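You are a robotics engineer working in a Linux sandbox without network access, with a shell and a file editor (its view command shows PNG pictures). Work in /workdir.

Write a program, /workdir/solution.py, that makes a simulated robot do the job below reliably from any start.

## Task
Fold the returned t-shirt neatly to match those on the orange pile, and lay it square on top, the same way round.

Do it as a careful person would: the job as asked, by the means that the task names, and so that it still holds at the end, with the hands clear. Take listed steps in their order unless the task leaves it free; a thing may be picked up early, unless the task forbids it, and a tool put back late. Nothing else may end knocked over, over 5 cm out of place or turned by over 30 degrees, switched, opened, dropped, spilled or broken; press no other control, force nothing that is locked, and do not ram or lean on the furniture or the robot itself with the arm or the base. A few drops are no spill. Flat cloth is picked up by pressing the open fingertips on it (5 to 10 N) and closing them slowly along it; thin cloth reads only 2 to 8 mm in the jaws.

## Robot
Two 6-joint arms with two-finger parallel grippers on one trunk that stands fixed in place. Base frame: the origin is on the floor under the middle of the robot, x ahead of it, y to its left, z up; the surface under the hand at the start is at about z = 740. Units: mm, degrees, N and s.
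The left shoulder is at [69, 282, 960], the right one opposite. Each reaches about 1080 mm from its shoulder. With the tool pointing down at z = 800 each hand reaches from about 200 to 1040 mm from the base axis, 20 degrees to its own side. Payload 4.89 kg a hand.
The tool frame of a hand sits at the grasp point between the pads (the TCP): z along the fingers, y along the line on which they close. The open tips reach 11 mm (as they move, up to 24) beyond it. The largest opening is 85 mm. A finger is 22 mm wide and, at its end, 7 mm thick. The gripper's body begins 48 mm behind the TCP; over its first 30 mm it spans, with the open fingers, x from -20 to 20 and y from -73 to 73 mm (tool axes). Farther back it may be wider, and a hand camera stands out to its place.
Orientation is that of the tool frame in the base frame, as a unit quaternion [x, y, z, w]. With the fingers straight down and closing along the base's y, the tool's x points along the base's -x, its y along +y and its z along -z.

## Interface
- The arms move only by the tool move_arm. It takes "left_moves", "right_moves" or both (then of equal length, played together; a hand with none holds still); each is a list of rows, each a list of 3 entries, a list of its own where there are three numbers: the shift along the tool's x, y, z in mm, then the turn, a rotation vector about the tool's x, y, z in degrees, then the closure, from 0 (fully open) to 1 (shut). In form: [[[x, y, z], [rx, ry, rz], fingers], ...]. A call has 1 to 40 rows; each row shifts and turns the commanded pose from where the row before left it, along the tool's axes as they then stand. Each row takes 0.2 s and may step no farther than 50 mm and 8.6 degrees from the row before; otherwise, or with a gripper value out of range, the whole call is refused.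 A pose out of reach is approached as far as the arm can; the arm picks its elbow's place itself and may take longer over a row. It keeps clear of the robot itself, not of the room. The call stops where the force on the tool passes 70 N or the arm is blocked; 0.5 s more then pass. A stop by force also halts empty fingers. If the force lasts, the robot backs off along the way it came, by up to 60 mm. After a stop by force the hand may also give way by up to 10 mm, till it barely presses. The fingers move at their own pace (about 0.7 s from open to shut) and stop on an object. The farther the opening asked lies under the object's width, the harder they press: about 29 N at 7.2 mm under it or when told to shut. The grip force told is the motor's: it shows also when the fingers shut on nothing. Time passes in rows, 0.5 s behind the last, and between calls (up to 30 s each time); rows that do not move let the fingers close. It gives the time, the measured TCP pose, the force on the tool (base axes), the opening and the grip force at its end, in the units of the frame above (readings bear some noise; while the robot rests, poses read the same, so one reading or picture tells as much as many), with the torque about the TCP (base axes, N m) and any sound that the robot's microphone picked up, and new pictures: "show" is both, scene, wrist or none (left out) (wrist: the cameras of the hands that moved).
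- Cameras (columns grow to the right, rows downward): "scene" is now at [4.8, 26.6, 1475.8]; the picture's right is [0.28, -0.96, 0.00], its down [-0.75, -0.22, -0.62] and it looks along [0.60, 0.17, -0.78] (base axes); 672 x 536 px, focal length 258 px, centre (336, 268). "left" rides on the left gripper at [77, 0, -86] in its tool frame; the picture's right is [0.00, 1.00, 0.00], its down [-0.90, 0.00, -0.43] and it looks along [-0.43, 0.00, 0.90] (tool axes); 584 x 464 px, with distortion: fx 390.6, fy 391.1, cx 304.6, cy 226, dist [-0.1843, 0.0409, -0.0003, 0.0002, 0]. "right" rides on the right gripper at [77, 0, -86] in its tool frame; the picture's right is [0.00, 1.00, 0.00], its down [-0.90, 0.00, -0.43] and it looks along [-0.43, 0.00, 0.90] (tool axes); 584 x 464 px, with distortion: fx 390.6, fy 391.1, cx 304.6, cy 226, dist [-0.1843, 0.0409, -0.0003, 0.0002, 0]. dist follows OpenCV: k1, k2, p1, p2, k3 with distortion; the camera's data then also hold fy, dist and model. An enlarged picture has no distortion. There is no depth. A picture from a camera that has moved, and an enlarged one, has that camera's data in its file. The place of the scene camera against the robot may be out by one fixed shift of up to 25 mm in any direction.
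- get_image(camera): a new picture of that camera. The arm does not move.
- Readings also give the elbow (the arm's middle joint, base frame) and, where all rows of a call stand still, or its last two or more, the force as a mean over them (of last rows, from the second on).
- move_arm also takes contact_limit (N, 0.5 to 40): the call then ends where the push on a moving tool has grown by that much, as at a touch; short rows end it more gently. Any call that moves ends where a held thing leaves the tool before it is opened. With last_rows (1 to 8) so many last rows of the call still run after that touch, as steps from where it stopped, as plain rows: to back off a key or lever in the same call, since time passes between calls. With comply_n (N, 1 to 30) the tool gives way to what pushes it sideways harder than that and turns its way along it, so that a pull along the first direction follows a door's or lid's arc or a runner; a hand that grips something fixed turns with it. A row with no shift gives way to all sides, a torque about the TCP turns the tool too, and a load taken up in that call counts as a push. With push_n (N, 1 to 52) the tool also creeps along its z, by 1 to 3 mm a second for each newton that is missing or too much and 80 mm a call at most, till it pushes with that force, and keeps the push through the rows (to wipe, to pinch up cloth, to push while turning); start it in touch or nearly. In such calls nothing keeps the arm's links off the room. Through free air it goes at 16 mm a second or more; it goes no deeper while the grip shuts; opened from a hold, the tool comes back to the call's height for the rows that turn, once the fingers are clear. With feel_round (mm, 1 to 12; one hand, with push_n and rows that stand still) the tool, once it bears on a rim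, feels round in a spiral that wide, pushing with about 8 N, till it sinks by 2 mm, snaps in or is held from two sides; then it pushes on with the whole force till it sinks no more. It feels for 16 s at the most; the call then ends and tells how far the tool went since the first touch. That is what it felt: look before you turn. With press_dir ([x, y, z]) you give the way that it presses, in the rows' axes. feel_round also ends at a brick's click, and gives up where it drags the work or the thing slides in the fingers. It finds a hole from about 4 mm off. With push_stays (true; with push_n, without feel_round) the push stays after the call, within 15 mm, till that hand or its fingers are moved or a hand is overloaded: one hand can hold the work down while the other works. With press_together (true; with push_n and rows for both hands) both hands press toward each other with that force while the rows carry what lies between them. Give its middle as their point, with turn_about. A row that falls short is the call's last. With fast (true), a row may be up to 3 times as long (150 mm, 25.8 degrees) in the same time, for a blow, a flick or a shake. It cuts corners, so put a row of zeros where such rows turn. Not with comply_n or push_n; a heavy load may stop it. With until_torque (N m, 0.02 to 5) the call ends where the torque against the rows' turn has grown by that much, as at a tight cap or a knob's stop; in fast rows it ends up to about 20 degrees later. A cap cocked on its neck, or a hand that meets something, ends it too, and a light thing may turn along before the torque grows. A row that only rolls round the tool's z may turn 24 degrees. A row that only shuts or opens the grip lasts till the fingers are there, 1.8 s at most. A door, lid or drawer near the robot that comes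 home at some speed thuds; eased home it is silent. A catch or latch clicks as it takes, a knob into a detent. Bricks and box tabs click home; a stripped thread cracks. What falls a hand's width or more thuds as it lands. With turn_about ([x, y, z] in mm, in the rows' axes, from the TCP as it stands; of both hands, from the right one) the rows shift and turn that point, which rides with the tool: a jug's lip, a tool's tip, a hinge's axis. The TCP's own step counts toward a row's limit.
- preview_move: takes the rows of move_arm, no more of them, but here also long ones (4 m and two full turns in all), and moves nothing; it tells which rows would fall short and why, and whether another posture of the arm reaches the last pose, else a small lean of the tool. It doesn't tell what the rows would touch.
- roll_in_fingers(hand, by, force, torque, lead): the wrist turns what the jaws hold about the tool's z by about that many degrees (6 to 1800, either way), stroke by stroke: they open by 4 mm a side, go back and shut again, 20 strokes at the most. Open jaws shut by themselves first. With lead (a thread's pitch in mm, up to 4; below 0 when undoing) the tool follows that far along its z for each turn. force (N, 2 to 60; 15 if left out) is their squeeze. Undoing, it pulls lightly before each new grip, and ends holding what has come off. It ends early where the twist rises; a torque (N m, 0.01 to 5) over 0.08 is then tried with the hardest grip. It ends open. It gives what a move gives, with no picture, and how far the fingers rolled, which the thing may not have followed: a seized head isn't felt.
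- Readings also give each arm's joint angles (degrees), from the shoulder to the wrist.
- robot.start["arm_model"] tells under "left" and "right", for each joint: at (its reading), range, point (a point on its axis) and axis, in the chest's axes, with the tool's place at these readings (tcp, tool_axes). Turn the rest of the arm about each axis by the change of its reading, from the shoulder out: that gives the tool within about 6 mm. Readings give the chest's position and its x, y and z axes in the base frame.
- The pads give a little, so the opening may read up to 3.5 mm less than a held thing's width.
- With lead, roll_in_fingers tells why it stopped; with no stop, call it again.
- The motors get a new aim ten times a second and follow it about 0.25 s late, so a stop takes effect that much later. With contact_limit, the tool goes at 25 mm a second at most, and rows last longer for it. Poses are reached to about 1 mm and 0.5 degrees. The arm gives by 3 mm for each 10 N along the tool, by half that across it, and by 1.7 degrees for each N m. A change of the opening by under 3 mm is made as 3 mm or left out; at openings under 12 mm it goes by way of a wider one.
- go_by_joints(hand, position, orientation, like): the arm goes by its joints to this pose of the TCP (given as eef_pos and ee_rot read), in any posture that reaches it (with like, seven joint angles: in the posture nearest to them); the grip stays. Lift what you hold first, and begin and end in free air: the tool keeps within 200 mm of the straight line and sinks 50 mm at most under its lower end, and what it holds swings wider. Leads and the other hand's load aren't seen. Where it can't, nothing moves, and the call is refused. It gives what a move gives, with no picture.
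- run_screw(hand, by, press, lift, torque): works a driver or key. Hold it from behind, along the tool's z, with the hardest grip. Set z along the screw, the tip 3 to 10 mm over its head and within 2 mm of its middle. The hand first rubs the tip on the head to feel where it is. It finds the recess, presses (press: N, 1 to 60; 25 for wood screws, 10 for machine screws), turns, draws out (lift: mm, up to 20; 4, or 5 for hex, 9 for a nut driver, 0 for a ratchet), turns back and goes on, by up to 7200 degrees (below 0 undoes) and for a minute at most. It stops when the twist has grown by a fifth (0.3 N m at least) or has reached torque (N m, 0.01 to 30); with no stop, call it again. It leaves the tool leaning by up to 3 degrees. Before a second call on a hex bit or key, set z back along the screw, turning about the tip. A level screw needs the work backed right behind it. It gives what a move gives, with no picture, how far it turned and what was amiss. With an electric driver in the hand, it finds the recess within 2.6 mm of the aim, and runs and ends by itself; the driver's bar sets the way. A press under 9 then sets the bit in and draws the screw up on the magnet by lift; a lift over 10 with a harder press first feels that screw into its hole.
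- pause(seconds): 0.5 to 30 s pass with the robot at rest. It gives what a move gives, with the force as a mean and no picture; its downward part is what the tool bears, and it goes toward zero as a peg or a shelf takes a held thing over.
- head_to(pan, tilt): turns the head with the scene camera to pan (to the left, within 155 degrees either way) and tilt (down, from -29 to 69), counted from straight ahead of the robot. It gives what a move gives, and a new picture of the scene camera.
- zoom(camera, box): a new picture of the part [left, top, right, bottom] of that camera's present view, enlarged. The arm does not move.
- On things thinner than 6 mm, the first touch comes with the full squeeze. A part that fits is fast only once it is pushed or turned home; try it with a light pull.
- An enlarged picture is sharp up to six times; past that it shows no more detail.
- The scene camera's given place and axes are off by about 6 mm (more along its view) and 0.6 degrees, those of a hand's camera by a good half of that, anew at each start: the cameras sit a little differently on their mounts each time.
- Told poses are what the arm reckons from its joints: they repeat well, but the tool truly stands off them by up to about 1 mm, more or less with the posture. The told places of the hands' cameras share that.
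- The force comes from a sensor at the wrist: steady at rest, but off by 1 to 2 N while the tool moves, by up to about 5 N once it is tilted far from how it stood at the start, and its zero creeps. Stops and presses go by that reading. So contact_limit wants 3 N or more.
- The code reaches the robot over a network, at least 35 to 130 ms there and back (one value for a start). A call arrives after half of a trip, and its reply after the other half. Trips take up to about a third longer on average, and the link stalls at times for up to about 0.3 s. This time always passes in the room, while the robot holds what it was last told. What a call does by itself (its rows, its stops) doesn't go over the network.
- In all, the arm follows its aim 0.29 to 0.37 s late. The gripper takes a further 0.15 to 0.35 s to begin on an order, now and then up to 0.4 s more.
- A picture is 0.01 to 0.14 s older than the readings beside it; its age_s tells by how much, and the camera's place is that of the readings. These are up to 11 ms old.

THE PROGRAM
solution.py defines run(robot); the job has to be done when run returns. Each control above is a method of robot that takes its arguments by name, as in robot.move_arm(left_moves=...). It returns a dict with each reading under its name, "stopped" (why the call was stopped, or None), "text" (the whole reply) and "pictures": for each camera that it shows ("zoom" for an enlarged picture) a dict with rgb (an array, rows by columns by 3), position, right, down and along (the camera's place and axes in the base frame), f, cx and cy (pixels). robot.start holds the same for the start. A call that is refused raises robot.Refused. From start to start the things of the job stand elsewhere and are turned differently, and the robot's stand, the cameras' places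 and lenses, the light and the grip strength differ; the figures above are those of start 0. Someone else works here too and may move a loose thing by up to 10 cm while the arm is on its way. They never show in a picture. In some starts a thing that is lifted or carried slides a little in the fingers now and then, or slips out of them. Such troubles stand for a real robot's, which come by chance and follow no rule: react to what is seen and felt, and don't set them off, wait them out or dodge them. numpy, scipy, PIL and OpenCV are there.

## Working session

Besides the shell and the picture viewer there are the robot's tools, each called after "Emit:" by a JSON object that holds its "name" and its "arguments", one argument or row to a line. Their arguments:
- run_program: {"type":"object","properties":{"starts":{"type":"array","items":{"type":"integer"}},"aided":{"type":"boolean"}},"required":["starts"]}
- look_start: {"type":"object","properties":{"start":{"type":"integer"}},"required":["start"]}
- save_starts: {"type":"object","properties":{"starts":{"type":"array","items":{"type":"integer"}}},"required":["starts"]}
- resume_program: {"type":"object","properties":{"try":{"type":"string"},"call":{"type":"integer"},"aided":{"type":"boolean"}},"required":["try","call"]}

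Start 0 reads:
time: 0.0
left_eef_pos: [516.1, 314.1, 1075.4]
left_ee_rot: [0.0, 1.0, 0.0, 0.0]
left_wrist_force: [0.0, 0.0, 0.0]
left_torque: [0.0, 0.0, 0.0]
left_opening: 85.0
left_grasp_force: 0.0
left_joint angles: [-3.5, -5.0, 0.0, 104.7, 99.6, 90.0, -3.5]
left_elbow: [23.1, 411.0, 1382.9]
right_eef_pos: [551.3, -101.0, 1100.8]
right_ee_rot: [0.0, 1.0, 0.001, 0.001]
right_wrist_force: [0.0, 0.0, 0.0]
right_torque: [0.0, 0.0, 0.0]
right_opening: 85.0
right_grasp_force: 0.1
right_joint angles: [19.7, 10.7, 0.0, 84.4, 95.2, 89.9, 19.7]
right_elbow: [132.0, -386.9, 1378.0]
chest position: [-0.0, -0.1, 959.9]
chest axes: [[1.0, 0.0004, 0.0], [-0.0004, 1.0, 0.0], [0.0, 0.0, 1.0]]
head pan, tilt: [16.3, 51.6]
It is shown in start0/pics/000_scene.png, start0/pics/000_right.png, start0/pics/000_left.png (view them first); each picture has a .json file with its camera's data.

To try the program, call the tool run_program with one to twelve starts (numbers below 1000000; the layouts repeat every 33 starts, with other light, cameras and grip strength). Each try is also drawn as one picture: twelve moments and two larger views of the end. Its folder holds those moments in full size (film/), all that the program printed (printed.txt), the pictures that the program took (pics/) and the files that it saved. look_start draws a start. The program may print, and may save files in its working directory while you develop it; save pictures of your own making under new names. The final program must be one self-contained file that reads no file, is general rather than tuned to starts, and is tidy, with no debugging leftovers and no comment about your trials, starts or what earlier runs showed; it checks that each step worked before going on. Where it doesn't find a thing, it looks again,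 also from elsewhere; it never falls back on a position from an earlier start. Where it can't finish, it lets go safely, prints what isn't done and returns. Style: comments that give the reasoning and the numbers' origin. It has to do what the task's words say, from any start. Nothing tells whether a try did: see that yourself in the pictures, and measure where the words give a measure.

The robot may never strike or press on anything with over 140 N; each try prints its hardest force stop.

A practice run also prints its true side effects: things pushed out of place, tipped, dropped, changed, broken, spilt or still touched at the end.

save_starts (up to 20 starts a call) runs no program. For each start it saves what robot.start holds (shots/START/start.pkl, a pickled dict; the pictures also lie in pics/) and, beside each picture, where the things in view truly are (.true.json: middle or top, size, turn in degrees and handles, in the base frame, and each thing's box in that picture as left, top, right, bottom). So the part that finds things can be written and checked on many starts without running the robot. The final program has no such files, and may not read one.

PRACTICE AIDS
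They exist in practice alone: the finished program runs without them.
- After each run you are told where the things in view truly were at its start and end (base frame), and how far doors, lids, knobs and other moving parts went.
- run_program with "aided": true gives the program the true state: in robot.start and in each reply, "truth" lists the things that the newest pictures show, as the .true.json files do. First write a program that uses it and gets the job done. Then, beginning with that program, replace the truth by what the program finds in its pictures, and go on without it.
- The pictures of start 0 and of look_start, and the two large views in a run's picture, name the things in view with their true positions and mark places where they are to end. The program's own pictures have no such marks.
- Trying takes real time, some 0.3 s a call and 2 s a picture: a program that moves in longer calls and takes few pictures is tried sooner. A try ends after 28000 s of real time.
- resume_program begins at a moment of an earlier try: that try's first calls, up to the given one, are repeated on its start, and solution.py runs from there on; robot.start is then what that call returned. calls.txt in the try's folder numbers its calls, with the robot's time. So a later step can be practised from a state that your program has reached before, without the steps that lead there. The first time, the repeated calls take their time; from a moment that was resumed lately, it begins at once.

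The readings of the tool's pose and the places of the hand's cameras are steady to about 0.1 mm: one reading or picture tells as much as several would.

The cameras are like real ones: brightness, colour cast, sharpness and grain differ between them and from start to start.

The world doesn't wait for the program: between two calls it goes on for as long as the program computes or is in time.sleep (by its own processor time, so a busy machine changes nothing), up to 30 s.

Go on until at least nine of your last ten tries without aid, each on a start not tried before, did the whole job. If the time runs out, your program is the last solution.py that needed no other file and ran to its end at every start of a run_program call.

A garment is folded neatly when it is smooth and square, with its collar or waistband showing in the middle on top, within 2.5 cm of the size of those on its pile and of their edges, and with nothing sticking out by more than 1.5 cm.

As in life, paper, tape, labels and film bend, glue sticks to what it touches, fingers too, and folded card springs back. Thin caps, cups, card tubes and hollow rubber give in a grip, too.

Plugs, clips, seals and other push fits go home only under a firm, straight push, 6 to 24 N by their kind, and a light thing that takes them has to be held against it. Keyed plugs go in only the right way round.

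```bash
cd /workdir && ls -laR . | head -50 && cat start0/pics/*.json && nproc && free -g && python3 -V
```

```text
.:
total 16
drwxr-xr-x  4 agent agent 4096 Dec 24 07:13 .
drwxr-xr-x 22 root  root  4096 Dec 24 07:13 ..
drwxr-xr-x  2 agent agent 4096 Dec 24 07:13 pics
drwxr-xr-x  3 agent agent 4096 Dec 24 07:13 start0

./pics:
total 8
drwxr-xr-x 2 agent agent 4096 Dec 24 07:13 .
drwxr-xr-x 4 agent agent 4096 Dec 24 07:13 ..

./start0:
total 12
drwxr-xr-x 3 agent agent 4096 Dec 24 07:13 .
drwxr-xr-x 4 agent agent 4096 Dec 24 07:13 ..
drwxr-xr-x 2 agent agent 4096 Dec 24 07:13 pics

./start0/pics:
total 1060
drwxr-xr-x 2 agent agent   4096 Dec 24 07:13 .
drwxr-xr-x 3 agent agent   4096 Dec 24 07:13 ..
-rw-r--r-- 1 agent agent    270 Jan  1  1970 000_left.json
-rw-r--r-- 1 agent agent 326182 Jan  1  1970 000_left.png
-rw-r--r-- 1 agent agent    274 Jan  1  1970 000_right.json
-rw-r--r-- 1 agent agent 245677 Jan  1  1970 000_right.png
-rw-r--r-- 1 agent agent    191 Jan  1  1970 000_scene.json
-rw-r--r-- 1 agent agent 489534 Jan  1  1970 000_scene.png
{"position": [439.3, 312.9, 1161.0], "right": [-0.0003, 1.0, 0.0003], "down": [0.903, 0.0001, 0.4298], "along": [0.4298, 0.0004, -0.903], "f": 390.6, "cx": 304.6, "cy": 226.0, "fy": 391.1, "dist": [-0.1843, 0.0409, -0.0003, 0.0002, 0], "model": "radial", "age_s": 0.081}{"position": [474.1, -101.1, 1186.8], "right": [-0.0004, 1.0, 0.0012], "down": [0.9023, -0.0003, 0.4312], "along": [0.4312, 0.0013, -0.9023], "f": 390.6, "cx": 304.6, "cy": 226.0, "fy": 391.1, "dist": [-0.1843, 0.0409, -0.0003, 0.0002, 0], "model": "radial", "age_s": 0.094}{"position": [4.8, 26.6, 1475.8], "right": [0.2818, -0.9595, 0.0], "down": [-0.752, -0.2209, -0.6211], "along": [0.5959, 0.175, -0.7838], "f": 258.5, "cx": 336.0, "cy": 268.0, "age_s": 0.083}2
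               total        used        free      shared  buff/cache   available
Mem:               3           0           3           0           0           3
Swap:              0           0           0
Python 3.13.15
```

View /workdir/start0/pics/000_scene.png

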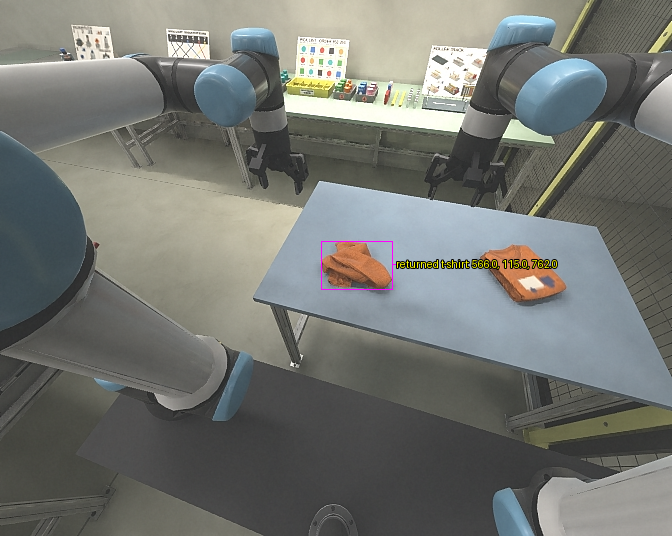

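View /workdir/start0/pics/000_left.png

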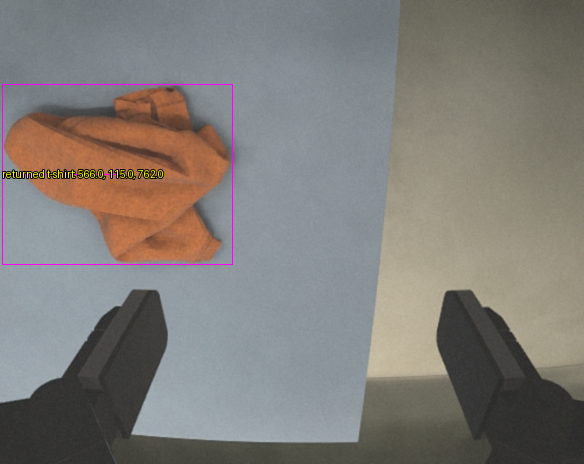

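View /workdir/start0/pics/000_right.png

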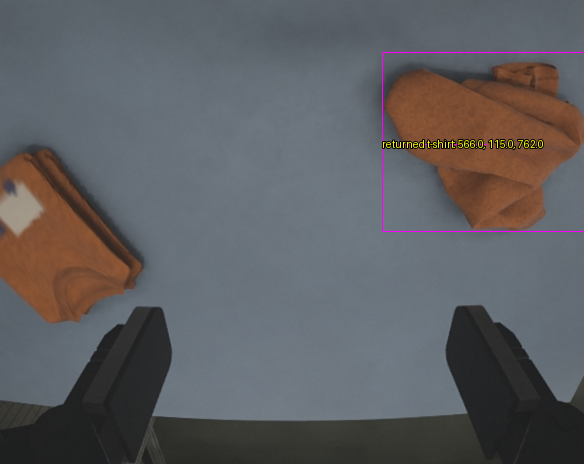

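Emit:
{"name": "save_starts", "arguments": {
  "starts": [0,1,2,3,4,5,6,7,8,9,10,11,12,13,14,15,16,17,18,19]
}}

```text
shots/0: start.pkl, pics/000_scene.true.json, pics/000_right.true.json, pics/000_left.true.json
shots/1: start.pkl, pics/000_scene.true.json, pics/000_right.true.json, pics/000_left.true.json
shots/2: start.pkl, pics/000_scene.true.json, pics/000_right.true.json, pics/000_left.true.json
shots/3: start.pkl, pics/000_scene.true.json, pics/000_right.true.json, pics/000_left.true.json
shots/4: start.pkl, pics/000_scene.true.json, pics/000_right.true.json, pics/000_left.true.json
shots/5: start.pkl, pics/000_scene.true.json, pics/000_right.true.json, pics/000_left.true.json
shots/6: start.pkl, pics/000_scene.true.json, pics/000_right.true.json, pics/000_left.true.json
shots/7: start.pkl, pics/000_scene.true.json, pics/000_right.true.json, pics/000_left.true.json
shots/8: start.pkl, pics/000_scene.true.json, pics/000_right.true.json, pics/000_left.true.json
shots/9: start.pkl, pics/000_scene.true.json, pics/000_right.true.json, pics/000_left.true.json
shots/10: start.pkl, pics/000_scene.true.json, pics/000_right.true.json, pics/000_left.true.json
shots/11: start.pkl, pics/000_scene.true.json, pics/000_right.true.json, pics/000_left.true.json
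shots/12: start.pkl, pics/000_scene.true.json, pics/000_right.true.json, pics/000_left.true.json
shots/13: start.pkl, pics/000_scene.true.json, pics/000_right.true.json, pics/000_left.true.json
shots/14: start.pkl, pics/000_scene.true.json, pics/000_right.true.json, pics/000_left.true.json
shots/15: start.pkl, pics/000_scene.true.json, pics/000_right.true.json, pics/000_left.true.json
shots/16: start.pkl, pics/000_scene.true.json, pics/000_right.true.json, pics/000_left.true.json
shots/17: start.pkl, pics/000_scene.true.json, pics/000_right.true.json, pics/000_left.true.json
shots/18: start.pkl, pics/000_scene.true.json, pics/000_right.true.json, pics/000_left.true.json
shots/19: start.pkl, pics/000_scene.true.json, pics/000_right.true.json, pics/000_left.true.json
```

Emit:
{"name": "look_start", "arguments": {
  "start": 1
}}

```text
time: 0.0
left_eef_pos: [519.9, 307.8, 1073.7]
left_ee_rot: [0.0, 1.0, 0.0, 0.0]
left_wrist_force: [0.0, 0.0, 0.0]
left_torque: [0.0, 0.0, 0.0]
left_opening: 85.3
left_grasp_force: 0.1
left_joint angles: [-2.7, -4.3, 0.0, 104.3, 100.1, 90.0, -2.7]
left_elbow: [28.0, 410.9, 1384.0]
right_eef_pos: [672.7, -223.0, 1041.5]
right_ee_rot: [0.0, 1.0, 0.0, 0.0]
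right_wrist_force: [0.0, 0.0, 0.0]
right_torque: [0.0, 0.0, 0.0]
right_opening: 85.3
right_grasp_force: 0.0
right_joint angles: [5.8, 19.9, 0.0, 81.2, 101.1, 90.0, 5.8]
right_elbow: [203.0, -398.0, 1360.0]
chest position: [0.1, 0.0, 960.3]
chest axes: [[1.0, 0.0, 0.0], [0.0, 1.0, 0.0], [0.0, 0.0, 1.0]]
head pan, tilt: [17.8, 48.7]
pictures: runs/002_start1/pics/000_scene.png, runs/002_start1/pics/000_right.png, runs/002_start1/pics/000_left.png
```

Emit:
{"name": "save_starts", "arguments": {
  "starts": [20,21,22,23,24,25,26,27,28,29,30,31,32,33,34,35]
}}

```text
shots/20: start.pkl, pics/000_scene.true.json, pics/000_right.true.json, pics/000_left.true.json
shots/21: start.pkl, pics/000_scene.true.json, pics/000_right.true.json, pics/000_left.true.json
shots/22: start.pkl, pics/000_scene.true.json, pics/000_right.true.json, pics/000_left.true.json
shots/23: start.pkl, pics/000_scene.true.json, pics/000_right.true.json, pics/000_left.true.json
shots/24: start.pkl, pics/000_scene.true.json, pics/000_right.true.json, pics/000_left.true.json
shots/25: start.pkl, pics/000_scene.true.json, pics/000_right.true.json, pics/000_left.true.json
shots/26: start.pkl, pics/000_scene.true.json, pics/000_right.true.json, pics/000_left.true.json
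shots/27: start.pkl, pics/000_scene.true.json, pics/000_right.true.json, pics/000_left.true.json
shots/28: start.pkl, pics/000_scene.true.json, pics/000_right.true.json, pics/000_left.true.json
shots/29: start.pkl, pics/000_scene.true.json, pics/000_right.true.json, pics/000_left.true.json
shots/30: start.pkl, pics/000_scene.true.json, pics/000_right.true.json, pics/000_left.true.json
shots/31: start.pkl, pics/000_scene.true.json, pics/000_right.true.json, pics/000_left.true.json
shots/32: start.pkl, pics/000_scene.true.json, pics/000_right.true.json, pics/000_left.true.json
shots/33: start.pkl, pics/000_scene.true.json, pics/000_right.true.json, pics/000_left.true.json
shots/34: start.pkl, pics/000_scene.true.json, pics/000_right.true.json, pics/000_left.true.json
shots/35: start.pkl, pics/000_scene.true.json, pics/000_right.true.json, pics/000_left.true.json
```

```bash
cd /workdir && cat shots/0/pics/*.true.json; echo; ls shots/0 shots/0/pics; python3 -c "
import pickle
d=pickle.load(open('shots/0/start.pkl','rb'))
for k,v in d.items():
    if k=='pictures':
        for c,p in v.items(): print(c,{a:(b if a!='rgb' else b.shape) for a,b in p.items()})
    else: print(k,':',v)
"; pip list 2>/dev/null; which gcc g++ cc clang
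```

```text
{"time_s": 0.0, "things": [{"name": "returned t-shirt", "centre": [566.0, 115.0, 762.0], "corners": [[478.0, 173.0, 746.0], [534.0, -18.0, 773.0], [688.0, 169.0, 747.0], [555.0, 236.0, 764.0]], "top_z": 803.0, "own_corners": [[526.0, 138.0, 741.0], [559.0, 101.0, 762.0], [488.0, 187.0, 743.0], [530.0, 43.0, 741.0]], "lies_open": 0.24, "neck": [672.0, 186.0, 744.0], "box": [2, 84, 232, 264]}]}{"time_s": 0.0, "things": [{"name": "returned t-shirt", "centre": [566.0, 115.0, 762.0], "corners": [[478.0, 173.0, 746.0], [534.0, -18.0, 773.0], [688.0, 169.0, 747.0], [555.0, 236.0, 764.0]], "top_z": 803.0, "own_corners": [[526.0, 138.0, 741.0], [559.0, 101.0, 762.0], [488.0, 187.0, 743.0], [530.0, 43.0, 741.0]], "lies_open": 0.24, "neck": [672.0, 186.0, 744.0], "box": [382, 52, 591, 231]}]}{"time_s": 0.0, "things": [{"name": "returned t-shirt", "centre": [566.0, 115.0, 762.0], "corners": [[478.0, 173.0, 746.0], [534.0, -18.0, 773.0], [688.0, 169.0, 747.0], [555.0, 236.0, 764.0]], "top_z": 803.0, "own_corners": [[526.0, 138.0, 741.0], [559.0, 101.0, 762.0], [488.0, 187.0, 743.0], [530.0, 43.0, 741.0]], "lies_open": 0.24, "neck": [672.0, 186.0, 744.0], "box": [321, 241, 392, 289]}]}
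shots/0:
pics
start.pkl

shots/0/pics:
000_left.json
000_left.png
000_left.true.json
000_right.json
000_right.png
000_right.true.json
000_scene.json
000_scene.png
000_scene.true.json
stopped : None
text : time: 0.0
left_eef_pos: [516.1, 314.1, 1075.4]
left_ee_rot: [0.0, 1.0, 0.0, 0.0]
left_wrist_force: [0.0, 0.0, 0.0]
left_torque: [0.0, 0.0, 0.0]
left_opening: 85.0
left_grasp_force: 0.0
left_joint angles: [-3.5, -5.0, 0.0, 104.7, 99.6, 90.0, -3.5]
left_elbow: [23.1, 411.0, 1382.9]
right_eef_pos: [551.3, -101.0, 1100.8]
right_ee_rot: [0.0, 1.0, 0.001, 0.001]
right_wrist_force: [0.0, 0.0, 0.0]
right_torque: [0.0, 0.0, 0.0]
right_opening: 85.0
right_grasp_force: 0.1
right_joint angles: [19.7, 10.7, 0.0, 84.4, 95.2, 89.9, 19.7]
right_elbow: [132.0, -386.9, 1378.0]
chest position: [-0.0, -0.1, 959.9]
chest axes: [[1.0, 0.0004, 0.0], [-0.0004, 1.0, 0.0], [0.0, 0.0, 1.0]]
head pan, tilt: [16.3, 51.6]
time : 0.0
left_eef_pos : [516.1, 314.1, 1075.4]
left_ee_rot : [0.0, 1.0, 0.0, 0.0]
left_wrist_force : [0.0, 0.0, 0.0]
left_torque : [0.0, 0.0, 0.0]
left_opening : 85.0
left_grasp_force : 0.0
left_joint angles : [-3.5, -5.0, 0.0, 104.7, 99.6, 90.0, -3.5]
left_elbow : [23.1, 411.0, 1382.9]
right_eef_pos : [551.3, -101.0, 1100.8]
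right_ee_rot : [0.0, 1.0, 0.001, 0.001]
right_wrist_force : [0.0, 0.0, 0.0]
right_torque : [0.0, 0.0, 0.0]
right_opening : 85.0
right_grasp_force : 0.1
right_joint angles : [19.7, 10.7, 0.0, 84.4, 95.2, 89.9, 19.7]
right_elbow : [132.0, -386.9, 1378.0]
chest position : [-0.0, -0.1, 959.9]
chest axes : [[1.0, 0.0004, 0.0], [-0.0004, 1.0, 0.0], [0.0, 0.0, 1.0]]
head pan, tilt : [16.3, 51.6]
scene {'position': array([   4.8,   26.6, 1475.8]), 'right': array([ 0.2818, -0.9595,  0.    ]), 'down': array([-0.752 , -0.2209, -0.6211]), 'along': array([ 0.5959,  0.175 , -0.7838]), 'f': 258.5, 'cx': 336.0, 'cy': 268.0, 'age_s': 0.083, 'rgb': (536, 672, 3)}
right {'position': array([ 474.1, -101.1, 1186.8]), 'right': array([-4.0e-04,  1.0e+00,  1.2e-03]), 'down': array([ 9.023e-01, -3.000e-04,  4.312e-01]), 'along': array([ 0.4312,  0.0013, -0.9023]), 'f': 390.6, 'cx': 304.6, 'cy': 226.0, 'fy': 391.1, 'dist': array([-0.1843,  0.0409, -0.0003,  0.0002,  0.    ]), 'model': 'radial', 'age_s': 0.094, 'rgb': (464, 584, 3)}
left {'position': array([ 439.3,  312.9, 1161. ]), 'right': array([-3.e-04,  1.e+00,  3.e-04]), 'down': array([9.030e-01, 1.000e-04, 4.298e-01]), 'along': array([ 4.298e-01,  4.000e-04, -9.030e-01]), 'f': 390.6, 'cx': 304.6, 'cy': 226.0, 'fy': 391.1, 'dist': array([-0.1843,  0.0409, -0.0003,  0.0002,  0.    ]), 'model': 'radial', 'age_s': 0.081, 'rgb': (464, 584, 3)}
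arm_model : {'left': {'at': [-3.52, -5.05, 0.0, 104.71, 99.63, 90.03, -3.53], 'range': [[-170.0, 170.0], [-95.0, 112.0], [0.0, 0.0], [2.0, 164.0], [-66.0, 273.0], [-170.0, 170.0], [-175.0, 175.0]], 'point': [[60.0, 420.0, 0.0], [68.5, 282.3, 0.0], [68.5, 282.3, 0.0], [23.1, 410.7, 423.4], [408.8, 434.5, 357.5], [416.6, 307.7, 357.5], [516.4, 313.9, 257.5]], 'axis': [[0.0, 0.0, -1.0], [-0.0615, 0.9981, 0.0], [0.0, 0.0, 0.0], [-0.0615, 0.9981, 0.0], [0.0615, -0.9981, 0.0], [0.9981, 0.0615, -0.0006], [0.0006, -0.0004, 1.0]], 'slides': [False, False, False, False, False, False, False], 'tcp': [516.3, 314.0, 115.4], 'tool_axes': [[-1.0, 0.0001, 0.0006], [0.0001, 1.0, 0.0004], [-0.0006, 0.0004, -1.0]]}, 'right': {'at': [19.74, 10.74, 0.0, 84.35, 95.19, 89.93, 19.75], 'range': [[-170.0, 170.0], [-95.0, 112.0], [0.0, 0.0], [2.0, 164.0], [-66.0, 273.0], [-170.0, 170.0], [-175.0, 175.0]], 'point': [[60.0, -420.0, 0.0], [13.4, -290.1, 0.0], [13.4, -290.1, 0.0], [132.2, -386.7, 417.5], [499.7, -254.8, 382.7], [456.8, -135.3, 382.7], [551.1, -101.3, 282.9]], 'axis': [[0.0, 0.0, 1.0], [-0.3377, 0.9412, 0.0], [0.0, 0.0, 0.0], [-0.3377, 0.9412, 0.0], [0.3377, -0.9412, 0.0], [-0.9412, -0.3377, -0.0016], [0.0011, 0.0016, -1.0]], 'slides': [False, False, False, False, False, False, False], 'tcp': [551.2, -101.1, 140.8], 'tool_axes': [[-1.0, 0.0001, -0.0011], [0.0001, 1.0, 0.0016], [0.0011, 0.0016, -1.0]]}}which: no gcc in (/usr/local/sbin:/usr/local/bin:/usr/sbin:/usr/bin:/sbin:/bin)
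which: no g++ in (/usr/local/sbin:/usr/local/bin:/usr/sbin:/usr/bin:/sbin:/bin)
which: no cc in (/usr/local/sbin:/usr/local/bin:/usr/sbin:/usr/bin:/sbin:/bin)
which: no clang in (/usr/local/sbin:/usr/local/bin:/usr/sbin:/usr/bin:/sbin:/bin)
```

```bash
cd /workdir && python3 -c "
import importlib.metadata as m
print([(d.name,d.version) for d in m.distributions()])
import cv2,scipy,numpy; print(cv2.__version__,scipy.__version__,numpy.__version__)
"
mkdir -p dev out; cat > dev/montage0.py <<'E'
import pickle,cv2,numpy as np
for g in range(3):
    ims=[]
    for s in range(g*12,g*12+12):
        d=pickle.load(open(f'shots/{s}/start.pkl','rb'))
        im=d['pictures']['scene']['rgb'][100:460,100:660,::-1].copy()
        cv2.putText(im,str(s),(5,25),0,0.9,(0,255,255),2)
        ims.append(im)
    cv2.imwrite(f'out/m{g}.png',np.vstack([np.hstack(ims[i:i+3]) for i in range(0,12,3)]))
E
python3 dev/montage0.py; for s in $(seq 0 35); do python3 -c "
import json;t=json.load(open('shots/$s/pics/000_scene.true.json'))['things']
print($s,[(x['name'],x['centre'],x['top_z'],x['lies_open']) for x in t])"; done
```

```text
[('opencv-python-headless', '4.12.0.88'), ('PyOpenGL', '3.1.10'), ('scipy', '1.16.1'), ('pillow', '12.3.0'), ('fsspec', '2024.12.0'), ('numpy', '2.3.5'), ('absl-py', '2.2.2'), ('glfw', '2.10.0'), ('mujoco', '3.10.0'), ('etils', '1.12.0'), ('typing_extensions', '4.15.0'), ('importlib_resources', '6.4.4'), ('zipp', '3.21.0')]
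4.12.0 1.16.1 2.3.5
0 [('returned t-shirt', [566.0, 115.0, 762.0], 803.0, 0.24)]
1 [('returned t-shirt', [812.0, 62.0, 762.0], 803.0, 0.24)]
4 [('returned t-shirt', [667.0, -37.0, 762.0], 803.0, 0.24)]
5 [('returned t-shirt', [702.0, 58.0, 762.0], 803.0, 0.24)]
6 [('returned t-shirt', [725.0, -110.0, 762.0], 803.0, 0.24)]
8 [('returned t-shirt', [677.0, 117.0, 762.0], 803.0, 0.24)]
9 [('returned t-shirt', [567.0, -223.0, 762.0], 803.0, 0.24)]
10 [('returned t-shirt', [684.0, -24.0, 762.0], 803.0, 0.24)]
12 [('returned t-shirt', [844.0, -78.0, 762.0], 803.0, 0.24)]
14 [('returned t-shirt', [710.0, -101.0, 762.0], 803.0, 0.24)]
15 [('returned t-shirt', [828.0, -218.0, 762.0], 803.0, 0.24)]
17 [('returned t-shirt', [548.0, -36.0, 762.0], 803.0, 0.24)]
20 [('returned t-shirt', [748.0, -8.0, 762.0], 803.0, 0.24)]
21 [('returned t-shirt', [578.0, 50.0, 762.0], 803.0, 0.24)]
23 [('returned t-shirt', [646.0, -111.0, 762.0], 803.0, 0.24)]
24 [('returned t-shirt', [662.0, 83.0, 762.0], 803.0, 0.24)]
25 [('returned t-shirt', [625.0, -7.0, 762.0], 803.0, 0.24)]
27 [('returned t-shirt', [660.0, -48.0, 762.0], 803.0, 0.24)]
31 [('returned t-shirt', [732.0, 13.0, 762.0], 803.0, 0.24)]
32 [('returned t-shirt', [755.0, 49.0, 762.0], 803.0, 0.24)]
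34 [('returned t-shirt', [812.0, 62.0, 762.0], 803.0, 0.24)]
35 [('returned t-shirt', [757.0, 44.0, 762.0], 803.0, 0.24)]Traceback (most recent call last):
  File "<string>", line 3, in <module>
    print(2,[(x['name'],x['centre'],x['top_z'],x['lies_open']) for x in t])
                                    ~^^^^^^^^^
KeyError: 'top_z'
Traceback (most recent call last):
  File "<string>", line 3, in <module>
    print(3,[(x['name'],x['centre'],x['top_z'],x['lies_open']) for x in t])
                                    ~^^^^^^^^^
KeyError: 'top_z'
Traceback (most recent call last):
  File "<string>", line 3, in <module>
    print(7,[(x['name'],x['centre'],x['top_z'],x['lies_open']) for x in t])
                                    ~^^^^^^^^^
KeyError: 'top_z'
Traceback (most recent call last):
  File "<string>", line 3, in <module>
    print(11,[(x['name'],x['centre'],x['top_z'],x['lies_open']) for x in t])
                                     ~^^^^^^^^^
KeyError: 'top_z'
Traceback (most recent call last):
  File "<string>", line 3, in <module>
    print(13,[(x['name'],x['centre'],x['top_z'],x['lies_open']) for x in t])
                                     ~^^^^^^^^^
KeyError: 'top_z'
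Traceback (most recent call last):
  File "<string>", line 3, in <module>
    print(16,[(x['name'],x['centre'],x['top_z'],x['lies_open']) for x in t])
                                     ~^^^^^^^^^
KeyError: 'top_z'
Traceback (most recent call last):
  File "<string>", line 3, in <module>
    print(18,[(x['name'],x['centre'],x['top_z'],x['lies_open']) for x in t])
                                     ~^^^^^^^^^
KeyError: 'top_z'
Traceback (most recent call last):
  File "<string>", line 3, in <module>
    print(19,[(x['name'],x['centre'],x['top_z'],x['lies_open']) for x in t])
                                     ~^^^^^^^^^
KeyError: 'top_z'
Traceback (most recent call last):
  File "<string>", line 3, in <module>
    print(22,[(x['name'],x['centre'],x['top_z'],x['lies_open']) for x in t])
                                     ~^^^^^^^^^
KeyError: 'top_z'
Traceback (most recent call last):
  File "<string>", line 3, in <module>
    print(26,[(x['name'],x['centre'],x['top_z'],x['lies_open']) for x in t])
                                     ~^^^^^^^^^
KeyError: 'top_z'
Traceback (most recent call last):
  File "<string>", line 3, in <module>
    print(28,[(x['name'],x['centre'],x['top_z'],x['lies_open']) for x in t])
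                                     ~^^^^^^^^^
KeyError: 'top_z'
Traceback (most recent call last):
  File "<string>", line 3, in <module>
    print(29,[(x['name'],x['centre'],x['top_z'],x['lies_open']) for x in t])
                                     ~^^^^^^^^^
KeyError: 'top_z'
Traceback (most recent call last):
  File "<string>", line 3, in <module>
    print(30,[(x['name'],x['centre'],x['top_z'],x['lies_open']) for x in t])
                                     ~^^^^^^^^^
KeyError: 'top_z'
Traceback (most recent call last):
  File "<string>", line 3, in <module>
    print(33,[(x['name'],x['centre'],x['top_z'],x['lies_open']) for x in t])
                                     ~^^^^^^^^^
KeyError: 'top_z'
```

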